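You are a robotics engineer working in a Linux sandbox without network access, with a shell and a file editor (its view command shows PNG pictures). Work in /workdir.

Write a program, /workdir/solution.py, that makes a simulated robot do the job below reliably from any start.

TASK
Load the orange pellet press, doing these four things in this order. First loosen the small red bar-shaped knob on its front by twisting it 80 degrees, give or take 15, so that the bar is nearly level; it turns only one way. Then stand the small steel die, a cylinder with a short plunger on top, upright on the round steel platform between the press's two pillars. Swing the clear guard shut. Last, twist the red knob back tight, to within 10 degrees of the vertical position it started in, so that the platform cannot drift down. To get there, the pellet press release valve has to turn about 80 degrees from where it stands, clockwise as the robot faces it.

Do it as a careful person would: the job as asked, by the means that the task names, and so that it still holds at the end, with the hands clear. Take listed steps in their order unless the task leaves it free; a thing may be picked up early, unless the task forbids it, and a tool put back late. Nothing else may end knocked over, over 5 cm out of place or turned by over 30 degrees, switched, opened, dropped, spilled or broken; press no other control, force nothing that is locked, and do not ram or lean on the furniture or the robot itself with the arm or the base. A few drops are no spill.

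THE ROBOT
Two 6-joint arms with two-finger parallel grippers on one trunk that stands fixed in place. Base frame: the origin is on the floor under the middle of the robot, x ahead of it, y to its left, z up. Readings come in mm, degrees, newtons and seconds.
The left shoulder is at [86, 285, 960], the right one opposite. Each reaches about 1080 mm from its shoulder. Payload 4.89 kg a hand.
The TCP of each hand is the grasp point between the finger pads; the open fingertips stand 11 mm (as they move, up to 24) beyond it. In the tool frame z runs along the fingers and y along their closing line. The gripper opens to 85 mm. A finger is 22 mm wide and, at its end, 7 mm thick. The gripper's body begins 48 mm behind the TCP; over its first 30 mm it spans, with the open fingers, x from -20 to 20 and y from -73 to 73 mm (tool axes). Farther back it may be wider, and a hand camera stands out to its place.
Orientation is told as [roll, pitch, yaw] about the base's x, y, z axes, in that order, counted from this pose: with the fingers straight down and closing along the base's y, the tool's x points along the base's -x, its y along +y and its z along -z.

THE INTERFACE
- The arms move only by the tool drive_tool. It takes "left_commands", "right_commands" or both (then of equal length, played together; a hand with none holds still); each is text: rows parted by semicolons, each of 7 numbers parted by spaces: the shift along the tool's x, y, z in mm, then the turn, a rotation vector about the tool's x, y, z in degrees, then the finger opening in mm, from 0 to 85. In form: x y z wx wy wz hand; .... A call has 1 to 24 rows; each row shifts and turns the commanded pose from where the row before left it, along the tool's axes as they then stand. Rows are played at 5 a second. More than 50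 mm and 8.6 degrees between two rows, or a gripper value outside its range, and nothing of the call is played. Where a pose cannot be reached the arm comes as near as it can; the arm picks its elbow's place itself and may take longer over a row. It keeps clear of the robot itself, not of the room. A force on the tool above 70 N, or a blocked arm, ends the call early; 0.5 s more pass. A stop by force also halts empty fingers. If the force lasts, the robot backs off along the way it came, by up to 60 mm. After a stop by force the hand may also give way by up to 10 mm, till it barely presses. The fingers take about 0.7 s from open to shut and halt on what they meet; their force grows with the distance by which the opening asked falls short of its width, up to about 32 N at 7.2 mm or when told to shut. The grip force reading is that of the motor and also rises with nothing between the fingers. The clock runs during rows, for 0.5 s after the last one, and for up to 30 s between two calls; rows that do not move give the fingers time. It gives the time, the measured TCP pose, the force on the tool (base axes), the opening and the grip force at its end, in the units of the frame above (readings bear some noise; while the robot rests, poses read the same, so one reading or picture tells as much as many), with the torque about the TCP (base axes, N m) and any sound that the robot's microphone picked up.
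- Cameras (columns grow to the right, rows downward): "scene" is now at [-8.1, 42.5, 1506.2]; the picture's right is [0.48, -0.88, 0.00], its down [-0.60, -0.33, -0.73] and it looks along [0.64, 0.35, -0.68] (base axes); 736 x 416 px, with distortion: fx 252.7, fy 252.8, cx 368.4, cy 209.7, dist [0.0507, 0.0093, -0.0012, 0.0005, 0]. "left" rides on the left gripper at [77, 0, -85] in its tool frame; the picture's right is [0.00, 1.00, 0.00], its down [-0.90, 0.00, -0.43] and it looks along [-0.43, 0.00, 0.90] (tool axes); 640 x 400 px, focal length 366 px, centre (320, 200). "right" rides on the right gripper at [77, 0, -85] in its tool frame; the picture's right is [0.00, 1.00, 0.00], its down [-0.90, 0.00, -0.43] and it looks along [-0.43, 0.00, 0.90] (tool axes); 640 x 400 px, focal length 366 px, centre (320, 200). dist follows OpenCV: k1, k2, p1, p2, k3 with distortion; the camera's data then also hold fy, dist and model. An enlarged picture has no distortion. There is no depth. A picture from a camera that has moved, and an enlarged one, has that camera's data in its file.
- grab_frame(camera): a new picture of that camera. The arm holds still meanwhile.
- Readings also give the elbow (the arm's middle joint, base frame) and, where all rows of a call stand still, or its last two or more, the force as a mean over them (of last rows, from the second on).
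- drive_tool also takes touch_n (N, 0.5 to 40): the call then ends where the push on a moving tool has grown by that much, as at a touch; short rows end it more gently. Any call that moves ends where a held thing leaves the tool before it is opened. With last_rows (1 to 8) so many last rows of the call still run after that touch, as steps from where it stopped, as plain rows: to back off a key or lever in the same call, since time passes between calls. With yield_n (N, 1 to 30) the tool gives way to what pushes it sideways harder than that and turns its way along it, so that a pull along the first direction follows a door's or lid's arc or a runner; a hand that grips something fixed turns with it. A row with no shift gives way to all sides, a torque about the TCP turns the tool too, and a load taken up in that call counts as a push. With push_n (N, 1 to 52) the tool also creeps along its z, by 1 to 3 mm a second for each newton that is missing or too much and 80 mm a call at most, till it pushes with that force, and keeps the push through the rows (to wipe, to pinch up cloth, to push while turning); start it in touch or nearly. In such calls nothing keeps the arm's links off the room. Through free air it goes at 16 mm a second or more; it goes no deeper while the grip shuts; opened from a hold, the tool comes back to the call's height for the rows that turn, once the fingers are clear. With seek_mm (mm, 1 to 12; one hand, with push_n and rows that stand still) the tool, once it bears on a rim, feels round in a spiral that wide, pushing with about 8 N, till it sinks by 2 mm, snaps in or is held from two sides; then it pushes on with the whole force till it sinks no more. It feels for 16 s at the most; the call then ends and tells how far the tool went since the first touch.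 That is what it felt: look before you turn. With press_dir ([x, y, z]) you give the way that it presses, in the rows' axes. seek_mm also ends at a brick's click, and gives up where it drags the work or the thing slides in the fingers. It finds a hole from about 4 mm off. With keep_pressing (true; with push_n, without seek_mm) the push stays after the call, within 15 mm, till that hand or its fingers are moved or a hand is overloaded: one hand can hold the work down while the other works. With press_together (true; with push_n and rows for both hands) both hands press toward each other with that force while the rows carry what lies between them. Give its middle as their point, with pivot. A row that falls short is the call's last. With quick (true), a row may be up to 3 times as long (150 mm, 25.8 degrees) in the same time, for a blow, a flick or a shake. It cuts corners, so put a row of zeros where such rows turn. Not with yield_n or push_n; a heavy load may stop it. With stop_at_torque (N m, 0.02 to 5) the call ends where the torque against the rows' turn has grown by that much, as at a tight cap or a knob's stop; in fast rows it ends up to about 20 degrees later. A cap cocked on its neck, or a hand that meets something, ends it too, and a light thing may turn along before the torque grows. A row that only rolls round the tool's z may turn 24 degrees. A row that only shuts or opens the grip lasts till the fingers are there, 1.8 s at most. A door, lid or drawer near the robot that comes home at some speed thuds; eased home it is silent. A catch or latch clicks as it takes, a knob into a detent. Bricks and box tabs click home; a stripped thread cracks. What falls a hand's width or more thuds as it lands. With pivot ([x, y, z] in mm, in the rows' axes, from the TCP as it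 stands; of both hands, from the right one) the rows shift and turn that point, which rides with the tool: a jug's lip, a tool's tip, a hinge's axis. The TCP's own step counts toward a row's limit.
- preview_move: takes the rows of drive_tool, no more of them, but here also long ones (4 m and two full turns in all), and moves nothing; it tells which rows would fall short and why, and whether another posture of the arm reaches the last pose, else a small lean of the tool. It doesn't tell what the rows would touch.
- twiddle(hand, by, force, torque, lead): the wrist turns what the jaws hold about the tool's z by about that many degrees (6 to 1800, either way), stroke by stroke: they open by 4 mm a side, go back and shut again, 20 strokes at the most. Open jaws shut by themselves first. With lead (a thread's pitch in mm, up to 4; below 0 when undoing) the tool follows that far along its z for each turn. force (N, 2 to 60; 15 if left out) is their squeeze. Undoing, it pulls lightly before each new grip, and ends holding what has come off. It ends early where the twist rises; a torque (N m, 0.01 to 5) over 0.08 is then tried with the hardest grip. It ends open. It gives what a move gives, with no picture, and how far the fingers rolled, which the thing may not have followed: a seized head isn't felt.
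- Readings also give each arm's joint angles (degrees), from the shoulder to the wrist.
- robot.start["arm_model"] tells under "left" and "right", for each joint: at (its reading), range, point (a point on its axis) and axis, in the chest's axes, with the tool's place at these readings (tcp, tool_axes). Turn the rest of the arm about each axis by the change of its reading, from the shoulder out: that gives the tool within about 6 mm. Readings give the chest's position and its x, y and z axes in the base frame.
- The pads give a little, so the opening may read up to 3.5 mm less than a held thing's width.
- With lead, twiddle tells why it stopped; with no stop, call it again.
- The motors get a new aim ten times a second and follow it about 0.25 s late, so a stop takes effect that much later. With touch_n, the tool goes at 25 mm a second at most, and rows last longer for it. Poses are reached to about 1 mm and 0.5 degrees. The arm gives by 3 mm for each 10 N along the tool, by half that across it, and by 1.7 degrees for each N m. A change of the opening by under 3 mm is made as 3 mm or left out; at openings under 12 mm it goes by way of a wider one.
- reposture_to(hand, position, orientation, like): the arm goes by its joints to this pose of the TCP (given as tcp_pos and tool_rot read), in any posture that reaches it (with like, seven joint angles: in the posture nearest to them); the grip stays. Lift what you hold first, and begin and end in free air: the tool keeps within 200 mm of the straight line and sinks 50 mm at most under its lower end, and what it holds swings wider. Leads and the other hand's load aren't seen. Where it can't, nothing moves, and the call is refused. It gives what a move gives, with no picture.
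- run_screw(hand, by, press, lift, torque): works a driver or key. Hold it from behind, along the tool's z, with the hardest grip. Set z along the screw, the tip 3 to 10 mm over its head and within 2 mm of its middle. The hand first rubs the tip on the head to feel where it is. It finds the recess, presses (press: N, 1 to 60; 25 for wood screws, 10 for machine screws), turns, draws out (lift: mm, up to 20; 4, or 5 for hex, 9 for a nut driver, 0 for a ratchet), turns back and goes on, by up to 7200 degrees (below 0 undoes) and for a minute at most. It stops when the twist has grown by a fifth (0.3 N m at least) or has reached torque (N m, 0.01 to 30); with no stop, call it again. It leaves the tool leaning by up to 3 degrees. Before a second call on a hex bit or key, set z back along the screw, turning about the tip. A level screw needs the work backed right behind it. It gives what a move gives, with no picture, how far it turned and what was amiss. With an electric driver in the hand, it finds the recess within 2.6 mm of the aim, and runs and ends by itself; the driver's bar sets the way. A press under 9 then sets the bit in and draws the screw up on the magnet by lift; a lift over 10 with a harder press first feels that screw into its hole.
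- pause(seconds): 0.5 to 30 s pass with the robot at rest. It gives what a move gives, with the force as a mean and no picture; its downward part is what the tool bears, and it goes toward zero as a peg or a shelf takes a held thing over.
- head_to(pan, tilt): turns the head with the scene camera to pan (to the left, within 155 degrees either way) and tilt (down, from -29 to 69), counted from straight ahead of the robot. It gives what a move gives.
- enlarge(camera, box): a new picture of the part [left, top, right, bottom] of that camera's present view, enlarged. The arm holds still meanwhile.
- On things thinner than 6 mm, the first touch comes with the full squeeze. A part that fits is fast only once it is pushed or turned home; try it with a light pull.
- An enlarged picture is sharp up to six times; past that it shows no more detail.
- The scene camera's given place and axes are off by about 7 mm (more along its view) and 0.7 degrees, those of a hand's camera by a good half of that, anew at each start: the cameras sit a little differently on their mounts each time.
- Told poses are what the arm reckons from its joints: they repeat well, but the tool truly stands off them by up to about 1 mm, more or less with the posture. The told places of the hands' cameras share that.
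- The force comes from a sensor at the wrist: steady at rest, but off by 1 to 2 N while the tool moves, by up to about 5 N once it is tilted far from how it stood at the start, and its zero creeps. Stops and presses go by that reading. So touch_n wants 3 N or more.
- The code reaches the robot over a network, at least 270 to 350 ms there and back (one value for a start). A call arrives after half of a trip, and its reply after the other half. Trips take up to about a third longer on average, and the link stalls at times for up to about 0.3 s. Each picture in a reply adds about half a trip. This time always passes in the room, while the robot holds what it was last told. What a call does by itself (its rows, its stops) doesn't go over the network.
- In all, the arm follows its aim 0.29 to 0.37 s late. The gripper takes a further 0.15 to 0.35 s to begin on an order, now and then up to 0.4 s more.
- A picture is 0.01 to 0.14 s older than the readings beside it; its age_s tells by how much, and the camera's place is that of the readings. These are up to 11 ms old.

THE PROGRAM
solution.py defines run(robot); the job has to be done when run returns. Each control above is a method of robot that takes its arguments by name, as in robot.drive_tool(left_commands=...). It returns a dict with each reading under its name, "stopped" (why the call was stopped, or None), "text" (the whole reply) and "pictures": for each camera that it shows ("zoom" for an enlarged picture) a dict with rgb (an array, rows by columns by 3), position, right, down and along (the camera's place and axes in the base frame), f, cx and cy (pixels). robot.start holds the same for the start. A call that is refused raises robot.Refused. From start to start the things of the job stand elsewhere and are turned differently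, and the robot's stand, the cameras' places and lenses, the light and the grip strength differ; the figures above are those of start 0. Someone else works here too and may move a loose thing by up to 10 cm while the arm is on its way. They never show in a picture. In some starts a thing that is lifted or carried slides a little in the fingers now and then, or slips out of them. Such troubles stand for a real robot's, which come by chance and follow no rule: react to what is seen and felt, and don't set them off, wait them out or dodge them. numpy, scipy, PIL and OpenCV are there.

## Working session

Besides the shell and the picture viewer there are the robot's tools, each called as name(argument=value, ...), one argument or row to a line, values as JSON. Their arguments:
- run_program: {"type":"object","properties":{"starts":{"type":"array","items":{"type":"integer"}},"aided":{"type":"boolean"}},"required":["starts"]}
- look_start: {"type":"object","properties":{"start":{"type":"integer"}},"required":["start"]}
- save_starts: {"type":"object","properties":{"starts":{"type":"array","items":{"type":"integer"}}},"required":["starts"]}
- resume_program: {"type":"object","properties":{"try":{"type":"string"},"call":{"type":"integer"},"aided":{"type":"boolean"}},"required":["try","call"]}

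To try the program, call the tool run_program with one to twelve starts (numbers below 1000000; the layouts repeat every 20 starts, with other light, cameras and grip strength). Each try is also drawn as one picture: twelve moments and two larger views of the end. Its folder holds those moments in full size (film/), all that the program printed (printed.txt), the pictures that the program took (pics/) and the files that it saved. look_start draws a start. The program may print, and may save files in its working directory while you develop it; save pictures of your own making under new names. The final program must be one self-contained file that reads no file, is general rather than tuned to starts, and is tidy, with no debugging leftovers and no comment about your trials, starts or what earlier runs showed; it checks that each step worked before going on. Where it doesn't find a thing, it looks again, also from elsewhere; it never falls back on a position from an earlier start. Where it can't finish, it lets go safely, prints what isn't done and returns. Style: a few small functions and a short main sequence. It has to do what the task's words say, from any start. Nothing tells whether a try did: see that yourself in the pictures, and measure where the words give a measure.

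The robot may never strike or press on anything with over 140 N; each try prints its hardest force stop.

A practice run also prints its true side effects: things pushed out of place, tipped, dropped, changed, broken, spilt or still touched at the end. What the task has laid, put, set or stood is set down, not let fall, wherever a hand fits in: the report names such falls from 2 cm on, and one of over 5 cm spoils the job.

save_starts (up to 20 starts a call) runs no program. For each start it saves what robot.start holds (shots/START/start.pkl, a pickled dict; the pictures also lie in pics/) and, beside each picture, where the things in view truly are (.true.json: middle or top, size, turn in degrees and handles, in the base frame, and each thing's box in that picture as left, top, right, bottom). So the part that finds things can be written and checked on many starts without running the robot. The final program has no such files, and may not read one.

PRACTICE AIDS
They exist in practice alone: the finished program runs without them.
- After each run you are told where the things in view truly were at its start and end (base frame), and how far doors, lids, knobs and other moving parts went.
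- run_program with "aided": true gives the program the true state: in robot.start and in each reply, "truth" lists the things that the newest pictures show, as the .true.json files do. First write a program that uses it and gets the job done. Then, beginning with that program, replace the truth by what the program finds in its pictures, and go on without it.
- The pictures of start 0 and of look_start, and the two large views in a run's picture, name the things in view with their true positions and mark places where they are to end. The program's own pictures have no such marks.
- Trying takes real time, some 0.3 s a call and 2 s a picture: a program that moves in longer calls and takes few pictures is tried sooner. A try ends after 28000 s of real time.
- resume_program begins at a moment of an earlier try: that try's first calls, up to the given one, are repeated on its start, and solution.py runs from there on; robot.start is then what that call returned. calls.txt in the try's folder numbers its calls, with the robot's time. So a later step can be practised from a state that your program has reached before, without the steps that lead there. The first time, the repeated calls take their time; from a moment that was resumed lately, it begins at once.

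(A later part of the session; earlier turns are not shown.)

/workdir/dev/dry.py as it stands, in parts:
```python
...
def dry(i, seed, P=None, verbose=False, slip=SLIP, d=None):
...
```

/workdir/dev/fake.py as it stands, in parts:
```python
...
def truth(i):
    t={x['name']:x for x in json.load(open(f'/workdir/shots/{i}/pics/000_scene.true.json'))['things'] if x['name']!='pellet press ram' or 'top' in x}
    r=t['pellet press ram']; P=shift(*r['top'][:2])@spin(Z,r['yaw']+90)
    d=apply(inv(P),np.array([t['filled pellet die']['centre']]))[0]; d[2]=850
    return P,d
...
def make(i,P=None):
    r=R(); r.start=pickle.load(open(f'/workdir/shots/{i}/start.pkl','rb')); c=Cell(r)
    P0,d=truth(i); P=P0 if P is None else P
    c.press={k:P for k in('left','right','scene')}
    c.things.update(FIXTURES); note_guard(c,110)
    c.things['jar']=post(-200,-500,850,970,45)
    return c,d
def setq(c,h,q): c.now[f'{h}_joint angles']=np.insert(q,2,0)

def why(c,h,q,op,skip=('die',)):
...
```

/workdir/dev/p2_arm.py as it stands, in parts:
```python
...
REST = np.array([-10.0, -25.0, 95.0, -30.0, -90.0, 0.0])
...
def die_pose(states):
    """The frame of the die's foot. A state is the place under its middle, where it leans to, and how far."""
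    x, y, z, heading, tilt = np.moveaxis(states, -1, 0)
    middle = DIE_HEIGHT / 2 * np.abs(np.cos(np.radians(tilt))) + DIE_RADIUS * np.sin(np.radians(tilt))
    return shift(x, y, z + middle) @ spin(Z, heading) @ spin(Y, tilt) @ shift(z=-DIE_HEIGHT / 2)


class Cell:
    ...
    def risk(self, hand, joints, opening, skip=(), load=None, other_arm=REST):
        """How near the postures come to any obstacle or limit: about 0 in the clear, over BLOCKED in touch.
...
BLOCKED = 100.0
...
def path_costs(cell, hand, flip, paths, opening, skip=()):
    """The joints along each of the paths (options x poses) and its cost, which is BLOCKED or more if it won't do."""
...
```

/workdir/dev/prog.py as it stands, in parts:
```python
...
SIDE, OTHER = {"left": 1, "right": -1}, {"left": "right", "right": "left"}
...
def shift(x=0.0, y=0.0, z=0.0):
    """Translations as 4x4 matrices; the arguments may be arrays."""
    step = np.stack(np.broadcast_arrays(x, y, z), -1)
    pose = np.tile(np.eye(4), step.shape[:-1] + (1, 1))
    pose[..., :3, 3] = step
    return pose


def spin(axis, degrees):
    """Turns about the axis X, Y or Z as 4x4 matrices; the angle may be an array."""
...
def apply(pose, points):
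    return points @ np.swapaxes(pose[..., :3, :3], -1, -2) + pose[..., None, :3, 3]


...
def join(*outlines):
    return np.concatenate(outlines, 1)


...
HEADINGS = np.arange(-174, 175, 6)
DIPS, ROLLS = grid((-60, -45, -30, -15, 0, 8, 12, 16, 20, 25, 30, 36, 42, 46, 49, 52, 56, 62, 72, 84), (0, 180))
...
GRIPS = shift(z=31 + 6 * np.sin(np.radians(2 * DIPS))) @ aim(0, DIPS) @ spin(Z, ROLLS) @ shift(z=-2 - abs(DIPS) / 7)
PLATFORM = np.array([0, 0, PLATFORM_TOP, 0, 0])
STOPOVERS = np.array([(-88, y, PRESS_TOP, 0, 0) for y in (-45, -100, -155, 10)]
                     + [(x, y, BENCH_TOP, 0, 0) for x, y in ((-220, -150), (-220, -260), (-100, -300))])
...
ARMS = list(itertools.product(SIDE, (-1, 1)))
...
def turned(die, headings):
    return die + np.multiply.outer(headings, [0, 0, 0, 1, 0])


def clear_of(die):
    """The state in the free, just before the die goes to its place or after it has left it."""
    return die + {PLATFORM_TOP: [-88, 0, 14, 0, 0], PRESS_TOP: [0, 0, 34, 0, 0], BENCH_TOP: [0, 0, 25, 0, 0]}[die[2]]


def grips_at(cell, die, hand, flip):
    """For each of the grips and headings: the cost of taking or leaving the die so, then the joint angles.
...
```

run_program(
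  starts=[341,361,381,330,324,326,327,328,331,333,320,337],
)

```text
start 341: the program ran to its end; ended at 307 s after 144 calls; force stops 0; side effects: none; picture: runs/029_start341/film.png
truly, at the start (base frame, mm): pellet press release valve middle [325.0, 664.0, 910.0], turned to 0.0 degrees (shut 0.0, open 90.0); filled pellet die middle [671.0, 428.0, 872.0], turned 45.0 degrees; pellet press ram top [389.0, 813.0, 998.0], turned -45.0 degrees; pellet press guard middle [154.0, 794.0, 1040.0], turned to 110.0 degrees (shut 0.0, open 110.0); pellet press pump lever middle [449.0, 632.0, 1178.0], turned to -0.0 degrees (shut 0.0, open 32.0); milling jar middle [601.0, 318.0, 910.0], turned -45.0 degrees; die plunger middle [671.0, 428.0, 907.0], slid to 0.0 (shut 0.0, open 4.0)
truly, at the end (base frame, mm): pellet press release valve middle [325.0, 664.0, 910.0], turned to 1.5 degrees (shut 0.0, open 90.0); filled pellet die middle [388.0, 814.0, 1020.0], turned 60.0 degrees; pellet press ram top [389.0, 813.0, 998.0], turned -45.0 degrees; pellet press guard middle [339.0, 760.0, 1040.0], turned to 0.0 degrees (shut 0.0, open 110.0); pellet press pump lever middle [449.0, 632.0, 1178.0], turned to -0.0 degrees (shut 0.0, open 32.0); milling jar middle [601.0, 318.0, 910.0], turned -45.0 degrees
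truly, parts that move: pellet press release valve turns from 0 (shut) to 90 (open) degrees: 0 at the start, 0 to 79.7 on the way, 1.5 at the end; pellet press guard turns from 0 (shut) to 110 (open) degrees: 110 at the start, 0 to 110 on the way, 0 at the end; pellet press pump lever turns from 0 (shut) to 32 (open) degrees: -0 at the start, -0 to -0 on the way, -0 at the end; die plunger slides from 0 (shut) to 4 (open) mm: 0 at the start, 0 to 0.2 on the way, 0.2 at the end; pellet press ram slides from 0 (shut) to 16 (open) mm: -0 at the start, -0 to -0 on the way, -0 at the end; pellet press gauge needle turns from 0 (shut) to 245 (open) degrees: -0 at the start, -0 to -0 on the way, -0 at the end; powder bench first top drawer slides from 0 (shut) to 370 (open) mm: 0 at the start, 0 to 0 on the way, 0 at the end; powder bench first upper drawer slides from 0 (shut) to 370 (open) mm: 0 at the start, 0 to 0 on the way, 0 at the end
The press is loaded.

start 361: the program ran to its end; ended at 344 s after 166 calls; force stops 0; side effects: none; picture: runs/029_start361/film.png
truly, at the start (base frame, mm): pellet press release valve middle [325.0, 664.0, 910.0], turned to 0.0 degrees (shut 0.0, open 90.0); filled pellet die middle [671.0, 428.0, 872.0], turned 45.0 degrees; pellet press ram top [389.0, 813.0, 998.0], turned -45.0 degrees; pellet press guard middle [154.0, 794.0, 1040.0], turned to 110.0 degrees (shut 0.0, open 110.0); pellet press pump lever middle [449.0, 632.0, 1178.0], turned to -0.0 degrees (shut 0.0, open 32.0); pellet press ram middle [389.0, 813.0, 985.0], slid to -0.0 (shut 0.0, open 16.0); pellet press gauge needle middle [232.0, 747.0, 909.0], turned to -0.0 degrees (shut 0.0, open 245.0); milling jar middle [601.0,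 318.0, 910.0], turned -45.0 degrees; pellet press middle [405.0, 779.0, 1013.0], turned -45.0 degrees
truly, at the end (base frame, mm): pellet press release valve middle [325.0, 664.0, 910.0], turned to -0.0 degrees (shut 0.0, open 90.0); filled pellet die middle [387.0, 812.0, 1020.0], turned 86.0 degrees; pellet press ram top [389.0, 813.0, 998.0], turned -45.0 degrees; pellet press guard middle [339.0, 760.0, 1040.0], turned to 0.0 degrees (shut 0.0, open 110.0); pellet press pump lever middle [449.0, 632.0, 1178.0], turned to -0.0 degrees (shut 0.0, open 32.0); milling jar middle [601.0, 318.0, 910.0], turned -45.0 degrees
truly, parts that move: pellet press release valve turns from 0 (shut) to 90 (open) degrees: 0 at the start, 0 to 87 on the way, -0 at the end; pellet press guard turns from 0 (shut) to 110 (open) degrees: 110 at the start, 0 to 110 on the way, 0 at the end; pellet press pump lever turns from 0 (shut) to 32 (open) degrees: -0 at the start, -0 to -0 on the way, -0 at the end; pellet press ram slides from 0 (shut) to 16 (open) mm: -0 at the start, -0 to -0 on the way, -0 at the end; pellet press gauge needle turns from 0 (shut) to 245 (open) degrees: -0 at the start, -0 to -0 on the way, -0 at the end; powder bench first top drawer slides from 0 (shut) to 370 (open) mm: 0 at the start, 0 to 0 on the way, 0 at the end; die plunger slides from 0 (shut) to 4 (open) mm: 0 at the start, 0 to 0.2 on the way, 0.2 at the end; powder bench first upper drawer slides from 0 (shut) to 370 (open) mm: 0 at the start, 0 to 0 on the way, 0 at the end
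The press is loaded.

start 381: the program ran to its end; ended at 294 s after 141 calls; force stops 0; side effects: none; picture: runs/029_start381/film.png
truly, at the start (base frame, mm): pellet press release valve middle [325.0, 664.0, 910.0], turned to 0.0 degrees (shut 0.0, open 90.0); filled pellet die middle [671.0, 428.0, 872.0], turned 45.0 degrees; pellet press ram top [389.0, 813.0, 998.0], turned -45.0 degrees; pellet press guard middle [154.0, 794.0, 1040.0], turned to 110.0 degrees (shut 0.0, open 110.0); pellet press gauge needle middle [232.0, 747.0, 909.0], turned to -0.0 degrees (shut 0.0, open 245.0); pellet press ram middle [389.0, 813.0, 985.0], slid to -0.0 (shut 0.0, open 16.0); pellet press middle [405.0, 779.0, 1013.0], turned -45.0 degrees
truly, at the end (base frame, mm): pellet press release valve middle [325.0, 664.0, 910.0], turned to 1.9 degrees (shut 0.0, open 90.0); filled pellet die middle [388.0, 814.0, 1020.0], turned 86.0 degrees; pellet press ram top [389.0, 813.0, 998.0], turned -45.0 degrees; pellet press guard middle [339.0, 760.0, 1040.0], turned to 0.0 degrees (shut 0.0, open 110.0); pellet press pump lever middle [449.0, 632.0, 1178.0], turned to -0.0 degrees (shut 0.0, open 32.0); milling jar middle [601.0, 318.0, 910.0], turned -45.0 degrees
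truly, parts that move: pellet press release valve turns from 0 (shut) to 90 (open) degrees: 0 at the start, 0 to 79.1 on the way, 1.9 at the end; pellet press guard turns from 0 (shut) to 110 (open) degrees: 110 at the start, 0 to 110 on the way, 0 at the end; pellet press gauge needle turns from 0 (shut) to 245 (open) degrees: -0 at the start, -0 to -0 on the way, -0 at the end; pellet press ram slides from 0 (shut) to 16 (open) mm: -0 at the start, -0 to -0 on the way, -0 at the end; pellet press pump lever turns from 0 (shut) to 32 (open) degrees: -0 at the start, -0 to -0 on the way, -0 at the end; powder bench first top drawer slides from 0 (shut) to 370 (open) mm: 0 at the start, 0 to 0 on the way, 0 at the end; die plunger slides from 0 (shut) to 4 (open) mm: 0 at the start, 0 to 0.1 on the way, 0.1 at the end; powder bench first upper drawer slides from 0 (shut) to 370 (open) mm: 0 at the start, 0 to 0 on the way, 0 at the end
The press is loaded.

start 330: the program ran to its end; ended at 279 s after 135 calls; force stops 0; side effects: none; picture: runs/029_start330/film.png
truly, at the start (base frame, mm): pellet press release valve middle [749.0, 140.0, 910.0], turned to 0.0 degrees (shut 0.0, open 90.0); filled pellet die middle [963.0, -233.0, 872.0], turned -123.0 degrees; pellet press ram top [900.0, 200.0, 998.0], turned -90.0 degrees; pellet press guard middle [720.0, 353.0, 1040.0], turned to 110.0 degrees (shut 0.0, open 110.0)
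truly, at the end (base frame, mm): pellet press release valve middle [749.0, 140.0, 910.0], turned to 1.2 degrees (shut 0.0, open 90.0); filled pellet die middle [900.0, 200.0, 1020.0], turned -75.0 degrees; pellet press ram top [900.0, 200.0, 998.0], turned -90.0 degrees; pellet press guard middle [828.0, 198.0, 1040.0], turned to 0.0 degrees (shut 0.0, open 110.0)
truly, parts that move: pellet press release valve turns from 0 (shut) to 90 (open) degrees: 0 at the start, 0 to 79 on the way, 1.2 at the end; pellet press guard turns from 0 (shut) to 110 (open) degrees: 110 at the start, 0 to 110 on the way, 0 at the end; pellet press pump lever turns from 0 (shut) to 32 (open) degrees: -0 at the start, -0 to -0 on the way, -0 at the end; pellet press gauge needle turns from 0 (shut) to 245 (open) degrees: -0 at the start, -0 to -0 on the way, -0 at the end; pellet press ram slides from 0 (shut) to 16 (open) mm: -0 at the start, -0 to -0 on the way, -0 at the end; powder bench first top drawer slides from 0 (shut) to 370 (open) mm: 0 at the start, 0 to 0 on the way, 0 at the end; powder bench first upper drawer slides from 0 (shut) to 370 (open) mm: 0 at the start, 0 to 0 on the way, 0 at the end; die plunger slides from 0 (shut) to 4 (open) mm: 0 at the start, 0 to 0.1 on the way, 0.1 at the end
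The press is loaded.

start 324: the program ran to its end; ended at 293 s after 145 calls; force stops 0; side effects: none; picture: runs/029_start324/film.png
truly, at the start (base frame, mm): pellet press release valve middle [799.0, 140.0, 910.0], turned to 0.0 degrees (shut 0.0, open 90.0); filled pellet die middle [989.0, -252.0, 872.0], turned 102.0 degrees; pellet press ram top [950.0, 200.0, 998.0], turned -90.0 degrees; pellet press guard middle [770.0, 353.0, 1040.0], turned to 110.0 degrees (shut 0.0, open 110.0); pellet press pump lever middle [864.0, 30.0, 1178.0], turned to -0.0 degrees (shut 0.0, open 32.0)
truly, at the end (base frame, mm): pellet press release valve middle [799.0, 140.0, 910.0], turned to 0.8 degrees (shut 0.0, open 90.0); filled pellet die middle [948.0, 200.0, 1020.0], turned 128.0 degrees; pellet press ram top [950.0, 200.0, 998.0], turned -90.0 degrees; pellet press guard middle [878.0, 198.0, 1040.0], turned to 0.0 degrees (shut 0.0, open 110.0)
truly, parts that move: pellet press release valve turns from 0 (shut) to 90 (open) degrees: 0 at the start, 0 to 79.1 on the way, 0.8 at the end; pellet press guard turns from 0 (shut) to 110 (open) degrees: 110 at the start, 0 to 110 on the way, 0 at the end; pellet press pump lever turns from 0 (shut) to 32 (open) degrees: -0 at the start, -0 to -0 on the way, -0 at the end; pellet press gauge needle turns from 0 (shut) to 245 (open) degrees: -0 at the start, -0 to -0 on the way, -0 at the end; pellet press ram slides from 0 (shut) to 16 (open) mm: -0 at the start, -0 to -0 on the way, -0 at the end; powder bench first top drawer slides from 0 (shut) to 370 (open) mm: 0 at the start, 0 to 0 on the way, 0 at the end; powder bench first upper drawer slides from 0 (shut) to 370 (open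) mm: 0 at the start, 0 to 0 on the way, 0 at the end; die plunger slides from 0 (shut) to 4 (open) mm: 0 at the start, 0 to 0.1 on the way, 0.1 at the end
Looking for the die again: the right hand was stopped: stopped in row 12 (right hand): the force on the tool changed by as much as was asked; the commanded pose now lies on the row's line, as far along as the tool got
The press is loaded.

start 326: the program ran to its end; ended at 241 s after 115 calls; force stops 0; side effects: none; picture: runs/029_start326/film.png
truly, at the start (base frame, mm): pellet press release valve middle [849.0, 190.0, 910.0], turned to 0.0 degrees (shut 0.0, open 90.0); filled pellet die middle [948.0, -91.0, 872.0], turned 54.0 degrees; pellet press ram top [1000.0, 250.0, 998.0], turned -90.0 degrees; pellet press guard middle [820.0, 403.0, 1040.0], turned to 110.0 degrees (shut 0.0, open 110.0)
truly, at the end (base frame, mm): pellet press release valve middle [849.0, 190.0, 910.0], turned to 1.1 degrees (shut 0.0, open 90.0); filled pellet die middle [1001.0, 250.0, 1020.0], turned 77.0 degrees; pellet press ram top [1000.0, 250.0, 998.0], turned -90.0 degrees; pellet press guard middle [928.0, 248.0, 1040.0], turned to 0.0 degrees (shut 0.0, open 110.0)
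truly, parts that move: pellet press release valve turns from 0 (shut) to 90 (open) degrees: 0 at the start, 0 to 79.4 on the way, 1.1 at the end; pellet press guard turns from 0 (shut) to 110 (open) degrees: 110 at the start, -0 to 110 on the way, 0 at the end; pellet press pump lever turns from 0 (shut) to 32 (open) degrees: -0 at the start, -0 to -0 on the way, -0 at the end; pellet press gauge needle turns from 0 (shut) to 245 (open) degrees: -0 at the start, -0 to -0 on the way, -0 at the end; pellet press ram slides from 0 (shut) to 16 (open) mm: -0 at the start, -0 to -0 on the way, -0 at the end; die plunger slides from 0 (shut) to 4 (open) mm: 0 at the start, 0 to 0.1 on the way, 0.1 at the end; powder bench first top drawer slides from 0 (shut) to 370 (open) mm: 0 at the start, 0 to 0 on the way, 0 at the end; powder bench first upper drawer slides from 0 (shut) to 370 (open) mm: 0 at the start, 0 to 0 on the way, 0 at the end
The press is loaded.

start 327: the program ran to its end; ended at 285 s after 131 calls; force stops 0; side effects: none; picture: runs/029_start327/film.png
truly, at the start (base frame, mm): pellet press release valve middle [749.0, 140.0, 910.0], turned to 0.0 degrees (shut 0.0, open 90.0); filled pellet die middle [920.0, -61.0, 872.0], turned -55.0 degrees; pellet press ram top [900.0, 200.0, 998.0], turned -90.0 degrees; pellet press guard middle [720.0, 353.0, 1040.0], turned to 110.0 degrees (shut 0.0, open 110.0)
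truly, at the end (base frame, mm): pellet press release valve middle [749.0, 140.0, 910.0], turned to 2.0 degrees (shut 0.0, open 90.0); filled pellet die middle [900.0, 201.0, 1020.0], turned -63.0 degrees; pellet press ram top [900.0, 200.0, 998.0], turned -90.0 degrees; pellet press guard middle [828.0, 198.0, 1040.0], turned to 0.0 degrees (shut 0.0, open 110.0)
truly, parts that move: pellet press release valve turns from 0 (shut) to 90 (open) degrees: 0 at the start, 0 to 75.3 on the way, 2 at the end; pellet press guard turns from 0 (shut) to 110 (open) degrees: 110 at the start, 0 to 110 on the way, 0 at the end; pellet press pump lever turns from 0 (shut) to 32 (open) degrees: -0 at the start, -0 to -0 on the way, -0 at the end; pellet press gauge needle turns from 0 (shut) to 245 (open) degrees: -0 at the start, -0 to -0 on the way, -0 at the end; pellet press ram slides from 0 (shut) to 16 (open) mm: -0 at the start, -0 to -0 on the way, -0 at the end; die plunger slides from 0 (shut) to 4 (open) mm: 0 at the start, 0 to 0.1 on the way, 0.1 at the end; powder bench first top drawer slides from 0 (shut) to 370 (open) mm: 0 at the start, 0 to 0 on the way, 0 at the end; powder bench first upper drawer slides from 0 (shut) to 370 (open) mm: 0 at the start, 0 to 0 on the way, 0 at the end
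The press is loaded.

start 328: the program ran to its end; ended at 202 s after 94 calls; force stops 0; side effects: none; picture: runs/029_start328/film.png
truly, at the start (base frame, mm): pellet press release valve middle [799.0, 140.0, 910.0], turned to 0.0 degrees (shut 0.0, open 90.0); filled pellet die middle [841.0, -175.0, 872.0], turned -36.0 degrees; pellet press ram top [950.0, 200.0, 998.0], turned -90.0 degrees; pellet press guard middle [770.0, 353.0, 1040.0], turned to 110.0 degrees (shut 0.0, open 110.0); pellet press pump lever middle [864.0, 30.0, 1178.0], turned to -0.0 degrees (shut 0.0, open 32.0)
truly, at the end (base frame, mm): pellet press release valve middle [799.0, 140.0, 910.0], turned to 1.4 degrees (shut 0.0, open 90.0); filled pellet die middle [949.0, 201.0, 1020.0], turned 0.0 degrees; pellet press ram top [950.0, 200.0, 998.0], turned -90.0 degrees; pellet press guard middle [878.0, 198.0, 1040.0], turned to 0.0 degrees (shut 0.0, open 110.0)
truly, parts that move: pellet press release valve turns from 0 (shut) to 90 (open) degrees: 0 at the start, 0 to 79.1 on the way, 1.4 at the end; pellet press guard turns from 0 (shut) to 110 (open) degrees: 110 at the start, 0 to 110 on the way, 0 at the end; pellet press pump lever turns from 0 (shut) to 32 (open) degrees: -0 at the start, -0 to -0 on the way, -0 at the end; pellet press gauge needle turns from 0 (shut) to 245 (open) degrees: -0 at the start, -0 to -0 on the way, -0 at the end; pellet press ram slides from 0 (shut) to 16 (open) mm: -0 at the start, -0 to -0 on the way, -0 at the end; powder bench first top drawer slides from 0 (shut) to 370 (open) mm: 0 at the start, 0 to 0 on the way, 0 at the end; die plunger slides from 0 (shut) to 4 (open) mm: 0 at the start, 0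 to 0.1 on the way, 0.1 at the end; powder bench first upper drawer slides from 0 (shut) to 370 (open) mm: 0 at the start, 0 to 0 on the way, 0 at the end
The press is loaded.

start 331: the program ran to its end; ended at 257 s after 127 calls; force stops 0; side effects: none; picture: runs/029_start331/film.png
truly, at the start (base frame, mm): pellet press release valve middle [749.0, 140.0, 910.0], turned to 0.0 degrees (shut 0.0, open 90.0); filled pellet die middle [925.0, -141.0, 872.0], turned 155.0 degrees; pellet press ram top [900.0, 200.0, 998.0], turned -90.0 degrees; pellet press guard middle [720.0, 353.0, 1040.0], turned to 110.0 degrees (shut 0.0, open 110.0)
truly, at the end (base frame, mm): pellet press release valve middle [749.0, 140.0, 910.0], turned to 1.8 degrees (shut 0.0, open 90.0); filled pellet die middle [898.0, 201.0, 1020.0], turned -168.0 degrees; pellet press ram top [900.0, 200.0, 998.0], turned -90.0 degrees; pellet press guard middle [828.0, 198.0, 1040.0], turned to 0.0 degrees (shut 0.0, open 110.0)
truly, parts that move: pellet press release valve turns from 0 (shut) to 90 (open) degrees: 0 at the start, 0 to 77.9 on the way, 1.8 at the end; pellet press guard turns from 0 (shut) to 110 (open) degrees: 110 at the start, 0 to 110 on the way, 0 at the end; pellet press pump lever turns from 0 (shut) to 32 (open) degrees: -0 at the start, -0 to -0 on the way, -0 at the end; pellet press gauge needle turns from 0 (shut) to 245 (open) degrees: -0 at the start, -0 to -0 on the way, -0 at the end; pellet press ram slides from 0 (shut) to 16 (open) mm: -0 at the start, -0 to -0 on the way, -0 at the end; powder bench first top drawer slides from 0 (shut) to 370 (open) mm: 0 at the start, 0 to 0 on the way, 0 at the end; die plunger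 slides from 0 (shut) to 4 (open) mm: 0 at the start, 0 to 0.1 on the way, 0.1 at the end; powder bench first upper drawer slides from 0 (shut) to 370 (open) mm: 0 at the start, 0 to 0 on the way, 0 at the end
The press is loaded.

start 333: the program ran to its end; ended at 314 s after 147 calls; force stops 0; side effects: none; picture: runs/029_start333/film.png
truly, at the start (base frame, mm): pellet press release valve middle [749.0, 90.0, 910.0], turned to 0.0 degrees (shut 0.0, open 90.0); filled pellet die middle [956.0, -127.0, 872.0], turned 145.0 degrees; pellet press ram top [900.0, 150.0, 998.0], turned -90.0 degrees; pellet press guard middle [720.0, 303.0, 1040.0], turned to 110.0 degrees (shut 0.0, open 110.0)
truly, at the end (base frame, mm): pellet press release valve middle [749.0, 90.0, 910.0], turned to 1.2 degrees (shut 0.0, open 90.0); filled pellet die middle [899.0, 151.0, 1020.0], turned 160.0 degrees; pellet press ram top [900.0, 150.0, 998.0], turned -90.0 degrees; pellet press guard middle [828.0, 148.0, 1040.0], turned to 0.0 degrees (shut 0.0, open 110.0)
truly, parts that move: pellet press release valve turns from 0 (shut) to 90 (open) degrees: 0 at the start, 0 to 78.7 on the way, 1.2 at the end; pellet press guard turns from 0 (shut) to 110 (open) degrees: 110 at the start, -0 to 110 on the way, 0 at the end; pellet press pump lever turns from 0 (shut) to 32 (open) degrees: -0 at the start, -0 to -0 on the way, -0 at the end; pellet press gauge needle turns from 0 (shut) to 245 (open) degrees: -0 at the start, -0 to -0 on the way, -0 at the end; pellet press ram slides from 0 (shut) to 16 (open) mm: -0 at the start, -0 to -0 on the way, -0 at the end; powder bench first top drawer slides from 0 (shut) to 370 (open) mm: 0 at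 the start, 0 to 0 on the way, 0 at the end; die plunger slides from 0 (shut) to 4 (open) mm: 0 at the start, 0 to 0.7 on the way, 0.7 at the end; powder bench first upper drawer slides from 0 (shut) to 370 (open) mm: 0 at the start, 0 to 0 on the way, 0 at the end
Looking for the die again: the right hand was stopped: stopped in row 18 (right hand): the held thing left the tool; the commanded pose is now the measured one
The press is loaded.

start 320: the program ran to its end; ended at 255 s after 129 calls; force stops 0; side effects: none; picture: runs/029_start320/film.png
truly, at the start (base frame, mm): pellet press release valve middle [749.0, 190.0, 910.0], turned to 0.0 degrees (shut 0.0, open 90.0); filled pellet die middle [966.0, -26.0, 872.0], turned 93.0 degrees; pellet press ram top [900.0, 250.0, 998.0], turned -90.0 degrees; pellet press guard middle [720.0, 403.0, 1040.0], turned to 110.0 degrees (shut 0.0, open 110.0); pellet press gauge needle middle [742.0, 314.0, 909.0], turned to -0.0 degrees (shut 0.0, open 245.0); pellet press pump lever middle [814.0, 80.0, 1178.0], turned to -0.0 degrees (shut 0.0, open 32.0); pellet press ram middle [900.0, 250.0, 985.0], slid to -0.0 (shut 0.0, open 16.0)
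truly, at the end (base frame, mm): pellet press release valve middle [749.0, 190.0, 910.0], turned to 1.4 degrees (shut 0.0, open 90.0); filled pellet die middle [899.0, 250.0, 1020.0], turned 100.0 degrees; pellet press ram top [900.0, 250.0, 998.0], turned -90.0 degrees; pellet press guard middle [828.0, 248.0, 1040.0], turned to 0.0 degrees (shut 0.0, open 110.0)
truly, parts that move: pellet press release valve turns from 0 (shut) to 90 (open) degrees: 0 at the start, 0 to 79 on the way, 1.4 at the end; pellet press guard turns from 0 (shut) to 110 (open) degrees: 110 at the start, 0 to 110 on the way, 0 at the end; pellet press gauge needle turns from 0 (shut) to 245 (open) degrees: -0 at the start, -0 to -0 on the way, -0 at the end; pellet press pump lever turns from 0 (shut) to 32 (open) degrees: -0 at the start, -0 to -0 on the way, -0 at the end; pellet press ram slides from 0 (shut) to 16 (open) mm: -0 at the start, -0 to -0 on the way, -0 at the end; powder bench first top drawer slides from 0 (shut) to 370 (open) mm: 0 at the start, 0 to 0 on the way, 0 at the end; die plunger slides from 0 (shut) to 4 (open) mm: 0 at the start, 0 to 0.1 on the way, 0.1 at the end; powder bench first upper drawer slides from 0 (shut) to 370 (open) mm: 0 at the start, 0 to 0 on the way, 0 at the end
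The press is loaded.

start 337: the program ran to its end; ended at 260 s after 126 calls; force stops 0; side effects: none; picture: runs/029_start337/film.png
truly, at the start (base frame, mm): pellet press release valve middle [749.0, 190.0, 910.0], turned to 0.0 degrees (shut 0.0, open 90.0); filled pellet die middle [967.0, -30.0, 872.0], turned 173.0 degrees; pellet press ram top [900.0, 250.0, 998.0], turned -90.0 degrees; pellet press guard middle [720.0, 403.0, 1040.0], turned to 110.0 degrees (shut 0.0, open 110.0)
truly, at the end (base frame, mm): pellet press release valve middle [749.0, 190.0, 910.0], turned to 1.1 degrees (shut 0.0, open 90.0); filled pellet die middle [900.0, 251.0, 1020.0], turned -176.0 degrees; pellet press ram top [900.0, 250.0, 998.0], turned -90.0 degrees; pellet press guard middle [828.0, 248.0, 1040.0], turned to 0.0 degrees (shut 0.0, open 110.0)
truly, parts that move: pellet press release valve turns from 0 (shut) to 90 (open) degrees: 0 at the start, 0 to 78.8 on the way, 1.1 at the end; pellet press guard turns from 0 (shut) to 110 (open) degrees: 110 at the start, 0 to 110 on the way, 0 at the end; pellet press pump lever turns from 0 (shut) to 32 (open) degrees: -0 at the start, -0 to -0 on the way, -0 at the end; pellet press gauge needle turns from 0 (shut) to 245 (open) degrees: -0 at the start, -0 to -0 on the way, -0 at the end; pellet press ram slides from 0 (shut) to 16 (open) mm: -0 at the start, -0 to -0 on the way, -0 at the end; powder bench first top drawer slides from 0 (shut) to 370 (open) mm: 0 at the start, 0 to 0 on the way, 0 at the end; die plunger slides from 0 (shut) to 4 (open) mm: 0 at the start, 0 to 0.1 on the way, 0.1 at the end; powder bench first upper drawer slides from 0 (shut) to 370 (open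) mm: 0 at the start, 0 to 0 on the way, 0 at the end
The press is loaded.
```

```bash
cd /workdir/runs; grep -c "leant\|hardest" 029_*/log.txt | tr '\n' ' '; echo; grep -B6 -A12 "row 12 (right hand): the force" 029_start324/log.txt | grep -v " rep \|route\|choose" | cut -c1-200 | head -40; echo == 361; grep -v " rep \|route" 029_start361/log.txt | sed -n '8,40p' | cut -c1-200; cat /tmp/dry_all.txt | cut -c1-330
```

```text
029_start320/log.txt:0 029_start324/log.txt:0 029_start326/log.txt:0 029_start327/log.txt:0 029_start328/log.txt:0 029_start330/log.txt:0 029_start331/log.txt:0 029_start333/log.txt:0 029_start337/log.txt:0 029_start341/log.txt:0 029_start361/log.txt:0 029_start381/log.txt:0 
113.2 pic#11 right 
  > search_die (array([  40.9, -451.2,  850. ,   -0. ,    0. ]), 0.76) cpu 0.3
115.4 r x2  [  17.5 -418.7  937.5] F [-0.8 -0.1 -1. ] T [-0.02, -0.13, 0.1] w 80.3 0.1  
118.9 r x12 {'touch_n': 6} [  35.7 -443.2  900.5] F [-0.5 -0.4 -0.3] T [0.05, -0.13, 0.05] w 80.3 0.3 stopped in row 12 (right hand): the force on the tool changed by as much as 
120.5 r x3  [  35.6 -443.   900.6] F [-1.  -1.5  1.7] T [0.21, -0.19, 0.05] w 80.3 0.0  
122.5 r x5  [   4.1 -400.4  965.6] F [-0.6 -0.5 -1.4] T [0.01, -0.11, 0.08] w 80.0 0.1  
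122.5 pic#12 right 
  > search_die (array([  77. , -373.2,  850. ,   -0. ,    0. ]), 0.48) cpu 0.3
  > plan_carry (array([  77. , -373.2,  850. ,   -0. ,    0. ]), 'right', 1, (56, 0), -24, array([ -88, -100,  970,   -6,    0]), 31) cpu 7.0
134.7 pic#13 right 
== 361
  > choose (0.34, 'left', 1, [0.76, -0.64, -0.15], array([-155.5,   -4.1,  108.6,   24.3,   60.3,    4.9])) cpu 0.0
42.9 pic#4 left 
  > choose (0.23, 'left', 1, [0.67, -0.62, -0.41], array([-160.6,  -20.3,  107.5,   23.3,   70. ,  -54.6])) cpu 0.0
48.8 pic#5 left 
  > fit_press (True, 'left', [388.8, 812.63, 45.03], array([ 1.6, -0.6, 11.8])) cpu 0.4 score last 0.72 top 0.75
  > choose (3.08, 'left', -1, [0.64, -0.0, -0.77], array([-102.1,  -29.3,  139.6,  -45.2,  -57.3,  -49.8])) cpu 0.0
52.1 l x3  [-350.6  124.8 1188.2] F [1.6 1.1 1.1] T [-0.11, 0.1, -0.17] w 30.1 0.1  
61.1 l x11 {'touch_n': 8} [-173.2  -59.6  930.3] F [1.3 0.1 1.2] T [-0.23, 0.11, -0.01] w 30.1 0.0  
63.2 l x3  [-173.2  -59.9  930.4] F [ 1.6 -1.8  2. ] T [-0.3, 0.31, 0.0] w 11.9 28.0  
69.0 l x24  [-175.4  -76.   916.9] F [ 3.3 -1.8  7.1] T [-0.6, -0.49, 0.65] w 16.1 27.9  
71.3 l x3  [-175.6  -76.   916.8] F [ 2.8 -1.6  2.8] T [-0.53, 0.01, 0.39] w 30.4 0.2  
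72.8 l x3  [-211.5 -107.4  928.7] F [ 2.8 -0.8  1.5] T [-0.33, -0.03, 0.33] w 30.4 0.0  
72.8 pic#6 left 
  > read_angle 69 cpu 0.2 score last 0.00 top 0.82
  > choose (3.08, 'left', -1, [0.77, 0.54, -0.34], array([ -24.3,   -7.2,  142.5,   12.3, -140.7,  -51.7])) cpu 0.1
80.4 l x11 {'touch_n': 8} [-174.6  -73.7  918.2] F [ 1.7 -1.4  1.7] T [-0.34, 0.03, 0.25] w 30.4 0.1  
82.3 l x3  [-174.8  -73.8  918.1] F [ 1.1 -2.5  1.4] T [-0.12, -0.16, 0.24] w 13.6 28.0  
84.8 l x8  [-175.7  -74.9  913.3] F [ 4.  -5.7  2.3] T [-0.69, -0.55, 0.55] w 14.7 27.7  
87.1 l x3  [-175.7  -74.9  913.3] F [ 2.4 -0.8  2.1] T [-0.4, -0.03, 0.28] w 30.1 0.0  
88.6 l x3  [-216.5 -102.9  920. ] F [ 2.9 -1.9  1.9] T [-0.37, -0.02, 0.45] w 30.1 0.1  
88.6 pic#7 left 
  > read_angle 88 cpu 0.2 score last 0.28 top 0.84
  > choose (2.74, 'left', -1, [0.8, 0.57, -0.16], array([ -19.3,   -0.8,  147.8,   38.2, -149.9,  -77.7])) cpu 0.1
96.4 l x12 {'touch_n': 8} [-176.1  -74.1  913.8] F [ 2.1 -1.8  1.5] T [-0.32, -0.03, 0.38] w 30.1 0.0  
98.5 l x3  [-176.2  -74.1  913.7] F [ 1.4 -2.3  1.8] T [-0.44, -0.45, 0.5] w 14.0 27.6  
101.0 l x8  [-176.2  -73.8  914. ] F [-0.1 -1.   1.5] T [-0.05, 0.14, 0.24] w 14.0 28.2  
103.0 l x3  [-175.1  -74.   915.1] F [ 2.3 -1.3  1.9] T [-0.38, -0.02, 0.31] w 29.7 0.1  
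104.5 l x3  [-215.2 -102.4  926.7] F [ 2.6 -1.8  2.3] T [-0.45, 0.02, 0.4] w 29.7 0.1  
104.5 pic#8 left 
  > read_angle 88 cpu 0.2 score last 0.25 top 0.75
125.7 pic#9 scene 
  > search_die (array([ -72.6, -473. ,  850. ,   -0. ,    0. ]), 0.75) cpu 0.8
  > choose (0.68, 'left', 1, [0.21, -0.64, -0.74], array([-33.8,   1.9, 129.5, 155.1,  54.3, 126.9])) cpu 0.5
BAD 17/1017 Trying the die again: no grip takes the die any nearer to the platform / Stopped: the die does not get onto the platform. Not done: stand the d die [ -87.8 -153.6  970.  -156.7    7.4] worst (1.3, 'twist_valve', '') hops 53 slips 1 201s
```

```bash
cd /workdir/dev && export OMP_NUM_THREADS=1 && python - <<'EOF'
from fake import *
for i in range(20):
    P,d=truth(i); print(i,P[:2,3].round(),round(float(np.degrees(np.arctan2(P[1,0],P[0,0])))),d[:2].round(),apply(P,d[None])[0,:2].round(),end=' | ' if i%2==0 else '\n')
EOF
cat t_map.py | head -30; cat /tmp/dry_all.txt | cut -c1-300; pgrep -f dry.py
```

```text
0 [900. 250.] 0 [  66. -276.] [966. -26.] | 1 [389. 813.] 45 [ -73. -472.] [671. 428.]
2 [750. 200.] 0 [ -96. -478.] [ 654. -278.] | 3 [900. 300.] 0 [ -62. -436.] [ 838. -136.]
4 [950. 200.] 0 [  39. -452.] [ 989. -252.] | 5 [950. 200.] 0 [ 101. -272.] [1051.  -72.]
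6 [1000.  250.] 0 [ -52. -341.] [948. -91.] | 7 [900. 200.] 0 [  20. -261.] [920. -61.]
8 [950. 200.] 0 [-109. -375.] [ 841. -175.] | 9 [1050.  200.] 0 [-112. -336.] [ 938. -136.]
10 [900. 200.] 0 [  63. -433.] [ 963. -233.] | 11 [900. 200.] 0 [  25. -341.] [ 925. -141.]
12 [750. 300.] 0 [ -70. -406.] [ 680. -106.] | 13 [900. 150.] 0 [  56. -277.] [ 956. -127.]
14 [900. 250.] 0 [-124. -385.] [ 776. -135.] | 15 [900. 300.] 0 [ -61. -437.] [ 839. -137.]
16 [900. 250.] 0 [ -38. -267.] [862. -17.] | 17 [900. 250.] 0 [  67. -280.] [967. -30.]
18 [950. 200.] 0 [  30. -445.] [ 980. -245.] | 19 [900. 300.] 0 [-105. -327.] [795. -27.]
from fake import *
def valid(d): return gaps_to_solids(np.array([[d[0],d[1],900,28.]]),[FIXTURES['body'],FIXTURES['mill'],post(-200,-500,850,970,42)])[0]>10 and d[0]>-280
for i in map(int,sys.argv[1:]):
    c,d0=make(i); rng=np.random.default_rng(i); bad=[]; n=0
    for h in SIDE: setq(c,h,REST)
    while n<10:
        a=rng.uniform(0,6.3); d=d0+rng.uniform(50,100)*np.array([np.cos(a),np.sin(a),0])
        if not valid(d): continue
        n+=1; note_die(c,d)
        try: plan_carry(c,d)
        except Trouble: bad.append((d[:2].round().tolist(),round(min(grips_at(c,d,h,f)[...,0].min() for h in SIDE for f in (1,-1)))))
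    P=c.press['left']; print(i,'press',P[:2,3].round(),round(np.degrees(np.arctan2(P[1,0],P[0,0]))),'die',d0[:2].round(),len(bad),bad,flush=True)
BAD 17/1017 Trying the die again: no grip takes the die any nearer to the platform / Stopped: the die does not get onto the platform. Not done: stand the d die [ -87.8 -153.6  970.  -156.7    7.4] worst (1.3, 'twist_valve', '') hops 53 slips 1 201s
7750
```

```bash
cd /workdir/dev && export OMP_NUM_THREADS=1 && cat > t19.py <<'EOF'
from dry import *
for seed in range(int(sys.argv[1]),int(sys.argv[2])):
    rng=np.random.default_rng(seed); yaw=rng.choice([0,0,0,0,45,-45,22,-22])
    while True:
        at=(-rng.choice([750,800,850,900,950,1000,1050]),-rng.choice([100,150,200,250,300,350]))
        P=inv(shift(*at)@spin(Z,-yaw)); d=np.array([rng.uniform(-125,105),rng.uniform(-480,-260),850]); b=apply(P,d[None])[0]
        if min(norm(b[:2]-[86,s*285]) for s in (1,-1))<990 and min(norm(P[:2,3]-[86,s*285]) for s in (1,-1))<970: break
    ok,m=dry(0,seed,P=P,d=d,slip=0); print('OK ' if ok else 'BAD',at,yaw,d[:2].round(),'' if ok else m,flush=True)
EOF
nohup python t19.py 0 40 > /tmp/rand.txt 2>&1 &
sleep 570; cut -c1-330 /tmp/rand.txt
```

```text
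OK  (np.int64(-950), np.int64(-250)) 22 [-116. -476.] 
OK  (np.int64(-900), np.int64(-300)) 0 [ -92. -271.] 
OK  (np.int64(-800), np.int64(-100)) 22 [  62. -460.] 
OK  (np.int64(-750), np.int64(-150)) 22 [  59. -352.] 
BAD (np.int64(-1050), np.int64(-350)) -45 [ 100. -462.] 0/4 Trying the guard again: no hand has room to get there / Stopped: the guard stays 110.0 degrees open. Not done: shut the guard, die [ -1.9   0.3 998.    0.    0. ] worst (2.5, 'touch_down', '') hops 42 slips 0 13s
OK  (np.int64(-1000), np.int64(-100)) -45 [  -6. -417.] 
OK  (np.int64(-900), np.int64(-250)) 0 [ -40. -398.] 
BAD (np.int64(-950), np.int64(-300)) -22 [  53. -430.] 0/7 Trying the die again: no grip takes the die any nearer to the platform / Stopped: the die does not get onto the platform. Not done: stand the d die [  53.4 -430.5  850.     0.     0. ] worst (1.4, 'twist_valve', '') hops 36 slips 0 134s
BAD (np.int64(-850), np.int64(-150)) -45 [ -52. -307.] 0/8 Trying the die again: no grip takes the die any nearer to the platform / Stopped: the die does not get onto the platform. Not done: stand the d die [ -51.7 -306.5  850.     0.     0. ] worst (1.4, 'twist_valve', '') hops 39 slips 0 225s
OK  (np.int64(-850), np.int64(-250)) 0 [  86. -291.] 
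OK  (np.int64(-800), np.int64(-300)) 22 [ -94. -328.] 
```

```bash
cd /workdir/dev; sed 's/np.int64//g' /tmp/rand.txt | cut -c1-260; echo; cut -c1-300 /tmp/dry_all.txt; pgrep -af "dry.py|t19"
```

```text
OK  ((-950), (-250)) 22 [-116. -476.] 
OK  ((-900), (-300)) 0 [ -92. -271.] 
OK  ((-800), (-100)) 22 [  62. -460.] 
OK  ((-750), (-150)) 22 [  59. -352.] 
BAD ((-1050), (-350)) -45 [ 100. -462.] 0/4 Trying the guard again: no hand has room to get there / Stopped: the guard stays 110.0 degrees open. Not done: shut the guard, die [ -1.9   0.3 998.    0.    0. ] worst (2.5, 'touch_down', '') hops 42 slips 0 13s
OK  ((-1000), (-100)) -45 [  -6. -417.] 
OK  ((-900), (-250)) 0 [ -40. -398.] 
BAD ((-950), (-300)) -22 [  53. -430.] 0/7 Trying the die again: no grip takes the die any nearer to the platform / Stopped: the die does not get onto the platform. Not done: stand the d die [  53.4 -430.5  850.     0.     0. ] worst (1.4, 'twist_valve', '') h
BAD ((-850), (-150)) -45 [ -52. -307.] 0/8 Trying the die again: no grip takes the die any nearer to the platform / Stopped: the die does not get onto the platform. Not done: stand the d die [ -51.7 -306.5  850.     0.     0. ] worst (1.4, 'twist_valve', '') h
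OK  ((-850), (-250)) 0 [  86. -291.] 
OK  ((-800), (-300)) 22 [ -94. -328.] 
OK  ((-750), (-300)) 0 [  13. -474.] 
BAD ((-800), (-350)) 45 [ -81. -441.] 0/12 Trying the valve again: no hand has room to get there / The press is loaded. die [ -0.1   1.2 998.    0.    0. ] worst (1.4, 'touch_down', '') hops 108 slips 0 46s
OK  ((-1000), (-150)) -22 [  93. -345.] 
OK  ((-1000), (-250)) 0 [  37. -291.] 
BAD ((-950), (-300)) -22 [ -46. -470.] 0/15 Trying the die again: no grip takes the die any nearer to the platform / Stopped: the die does not get onto the platform. Not done: stand the d die [ -45.8 -470.1  850.     0.     0. ] worst (1.5, 'twist_valve', '') 
OK  ((-900), (-300)) 45 [-103. -403.] 
OK  ((-1000), (-100)) -45 [   3. -399.] 
BAD ((-850), (-150)) -22 [ -60. -462.] 0/18 Trying the guard again: fell short in push_guard / The press is loaded. die [  1.3   0.6 998.    0.    0. ] worst (2.0, 'touch_down', '') hops 80 slips 0 37s
OK  ((-850), (-200)) 45 [ -62. -467.] 
OK  ((-800), (-150)) -22 [ -97. -365.] 
OK  ((-1000), (-200)) 0 [  38. -460.] 
OK  ((-850), (-250)) 22 [-105. -336.] 
OK  ((-950), (-200)) 0 [ -95. -455.] 
OK  ((-850), (-300)) 0 [   7. -369.] 
OK  ((-800), (-350)) 45 [ -75. -399.] 
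OK  ((-900), (-250)) 22 [-109. -323.] 
OK  ((-950), (-150)) 0 [ -97. -409.] 
OK  ((-1000), (-150)) -45 [  51. -473.] 
OK  ((-750), (-250)) -22 [  -6. -422.] 
OK  ((-800), (-300)) 0 [-104. -350.] 
OK  ((-1050), (-200)) 45 [  30. -376.] 
OK  ((-800), (-350)) -22 [ -38. -409.] 
OK  ((-900), (-200)) -22 [  84. -424.] 
OK  ((-750), (-100)) 0 [ -69. -337.] 
OK  ((-850), (-300)) 0 [  90. -272.] 
OK  ((-800), (-200)) 0 [  81. -391.] 
OK  ((-950), (-250)) 0 [-109. -325.] 
OK  ((-900), (-150)) 0 [  41. -340.] 
OK  ((-900), (-150)) -22 [ -94. -413.] 

BAD 17/1017 Trying the die again: no grip takes the die any nearer to the platform / Stopped: the die does not get onto the platform. Not done: stand the d die [ -87.8 -153.6  970.  -156.7    7.4] worst (1.3, 'twist_valve', '') hops 53 slips 1 201s
BAD 16/2016 Trying the die again: no grip takes the die any nearer to the platform / Stopped: the die does not get onto the platform. Not done: stand the d die [-175.7  -18.2  850.   104.7   90. ] worst (2.3, 'pick_up', '') hops 51 slips 2 190s
BAD 5/3005 Trying the die again: no grip takes the die any nearer to the platform / The press is loaded. die [  0.5  -2.3 998.    0.    0. ] worst (106.7, 'pick_up', 'platform/lo14:-2 guard/fo3:5 body/lo15:18') hops 116 slips 2 1173s
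BAD 9/3009 Trying the die again: no grip takes the die any nearer to the platform / Stopped: the die does not get onto the platform. Not done: stand the d die [-87.6 -87.9 970.   93.7 125. ] worst (1.5, 'twist_valve', '') hops 39 slips 1 109s
done 60
```

```bash
cd /workdir/dev && export OMP_NUM_THREADS=1 && cat > t20.py <<'EOF'
from fake import *
for at,yaw,d in (((-950,-300),-22,(53,-430)),((-850,-150),-45,(-52,-307))):
    P=inv(shift(*at)@spin(Z,-yaw)); c,_=make(0,P); print('==',at,yaw,P[:2,3].round())
    for h in SIDE: setq(c,h,REST)
    for name,pl in [('die',np.array([*d,850,0,0.])),('plat',PLATFORM)]+[(str(s[:3]),s) for s in STOPOVERS]:
        out=[]
        for a in ARMS:
            t=grips_at(c,pl,*a)[...,0]; ok=t<BLOCKED
            if ok.any(): out.append(f"{a[0][0]}{a[1]:+d} {t.min():.1f} dips {DIPS[ok.any(1)].min()}..{DIPS[ok.any(1)].max()} heads {HEADINGS[ok.any(0)].min()}..{HEADINGS[ok.any(0)].max()}")
        print(name,' | '.join(out))
    for a in ARMS:
        for g in np.where((DIPS>5)&(DIPS<=16)&(ROLLS==0))[0]:
            held,free=(die_pose(turned(s,HEADINGS))@GRIPS[g] for s in (PLATFORM,clear_of(PLATFORM)))
            paths=np.concatenate([held[:,None]@shift(z=[-85,-40,0]),free[:,None]],1); q,cost=path_costs(c,*a,paths,80,['die']); k=cost.argmin()
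            if cost[k]<1000: j=c.risk(a[0],q[k],80,['die']).argmax(); print('  ',a,DIPS[g],HEADINGS[k],cost[k].round(1),j,q[k,j].round(),why(c,a[0],q[k,j],80))
EOF
timeout 300 python t20.py
```

```text
== (-950, -300) -22 [993. -78.]
die r-1 0.4 dips 16..56 heads -30..48 | r+1 0.5 dips 30..84 heads -174..174
plat 
[-88 -45 970] l-1 0.8 dips 8..20 heads -18..18 | l+1 0.6 dips 8..62 heads -48..48 | r-1 0.9 dips 8..20 heads -6..84 | r+1 0.6 dips 8..56 heads -36..72
[ -88 -100  970] l-1 0.9 dips 8..16 heads -24..12 | l+1 0.6 dips 8..62 heads -54..42 | r-1 0.7 dips 8..36 heads -6..78 | r+1 0.7 dips 8..62 heads -42..90
[ -88 -155  970] l-1 1.0 dips 8..16 heads -30..6 | l+1 0.8 dips 8..56 heads -60..36 | r-1 0.6 dips 8..46 heads -6..90 | r+1 0.8 dips 8..56 heads -48..114
[-88  10 970] l-1 0.9 dips 8..20 heads -18..24 | l+1 0.7 dips 8..62 heads -42..54 | r-1 1.3 dips 8..16 heads 6..48 | r+1 0.7 dips 8..52 heads -24..66
[-220 -150  850] l-1 0.4 dips 16..52 heads -42..24 | l+1 0.6 dips 16..84 heads -108..72 | r-1 0.3 dips 16..62 heads -18..96 | r+1 0.5 dips 16..84 heads -102..138
[-220 -260  850] l-1 0.5 dips 16..42 heads -54..18 | l+1 0.5 dips 16..84 heads -102..54 | r-1 0.3 dips 16..72 heads -30..144 | r+1 0.5 dips 16..84 heads -174..174
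[-100 -300  850] l+1 0.8 dips 30..56 heads -54..18 | r-1 0.3 dips 16..62 heads -30..108 | r+1 0.5 dips 25..84 heads -174..174
   ('left', 1) 12 -30 166.4 2 [ 12.  79.  18. 172.  51. 170.] guard/fo4:-53 left pillar/lo22:2 beam/lo8:7
   ('left', 1) 16 -30 161.7 2 [ 12.  76.  22. 168.  52. 167.] guard/fo4:-48 beam/lo8:1 left pillar/lo22:2
   ('right', -1) 8 36 119.3 2 [ 12.  59.  34.  -6. -88.  -0.] lever/fo3:-11 right pillar/lo23:-2 beam/lo8:7
   ('right', -1) 12 36 133.6 2 [ 12.  61.  26. -14. -88.  -0.] lever/fo4:-25 right pillar/lo23:-2 beam/lo8:2
   ('right', -1) 16 42 144.5 1 [  9.  54.  37. -16. -80.  -3.] lever/lo0:-39 right pillar/lo21:8 beam/lo8:21
   ('right', 1) 8 0 133.2 2 [  22.   78.   23.  181.  134. -172.] body/fo3:-28 valve/fo3:-27 platform/lo16:21
   ('right', 1) 12 0 124.6 2 [  22.   75.   28.  176.  133. -169.] body/fo3:-20 valve/fo3:-6 beam/lo8:17
   ('right', 1) 16 -6 110.7 2 [  23.   77.   21.  163.  138. -161.] body/fo3:-6 beam/lo8:10 valve/fo3:10
== (-850, -150) -45 [ 707. -495.]
die r-1 0.3 dips 16..72 heads -174..174 | r+1 0.5 dips 16..84 heads -174..174
plat 
[-88 -45 970] l+1 0.7 dips 8..46 heads -12..18 | r-1 0.8 dips 8..30 heads -24..78 | r+1 0.6 dips 8..62 heads -60..90
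[ -88 -100  970] l+1 0.8 dips 8..42 heads -24..12 | r-1 0.6 dips 8..46 heads -6..72 | r+1 0.7 dips 8..62 heads -54..90
[ -88 -155  970] l+1 0.9 dips 8..36 heads -36..0 | r-1 0.6 dips 8..52 heads -12..108 | r+1 0.8 dips 8..56 heads -54..120
[-88  10 970] l+1 0.8 dips 8..46 heads 0..30 | r-1 1.2 dips 8..42 heads -18..48 | r+1 0.7 dips 8..56 heads -36..66
[-220 -150  850] l-1 0.7 dips 16..36 heads -42..6 | l+1 0.6 dips 16..72 heads -84..48 | r-1 0.3 dips 20..62 heads -42..90 | r+1 0.5 dips 16..84 heads -102..138
[-220 -260  850] l-1 1.1 dips 16..25 heads -48..-18 | l+1 0.5 dips 16..62 heads -84..12 | r-1 0.2 dips 30..84 heads -60..168 | r+1 0.5 dips 16..84 heads -174..174
[-100 -300  850] r-1 0.3 dips 16..84 heads -174..174 | r+1 0.5 dips 16..84 heads -174..174
   ('right', -1) 8 36 110.1 2 [-24.  10. 113.  25. -75.  -2.] right pillar/lo23:-2 lever/lo0:-1 beam/lo8:7
   ('right', -1) 12 -6 125.2 2 [  -3.   23.   93.    8. -137.   13.] lever/fo10:-18 selffore/:-4 beam/lo8:17
   ('right', -1) 16 -12 132.5 0 [   7.   25.   85.  -13. -150.   29.] selffore/:-40 guard/lo22:22 lever/fo9:39
   ('right', 1) 8 60 133.3 2 [-36.  32. 123. 232.  39. 170.] body/lo0:-24 beam/lo8:-18 right pillar/lo25:-14
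   ('right', 1) 12 6 117.2 2 [  -7.   32.  118.  225.  121. -173.] body/fo3:-13 valve/fo3:12 beam/lo8:17
   ('right', 1) 16 6 105.8 2 [  -8.   29.  118.  218.  120. -170.] body/fo3:-2 beam/lo8:10 platform/lo16:22
```

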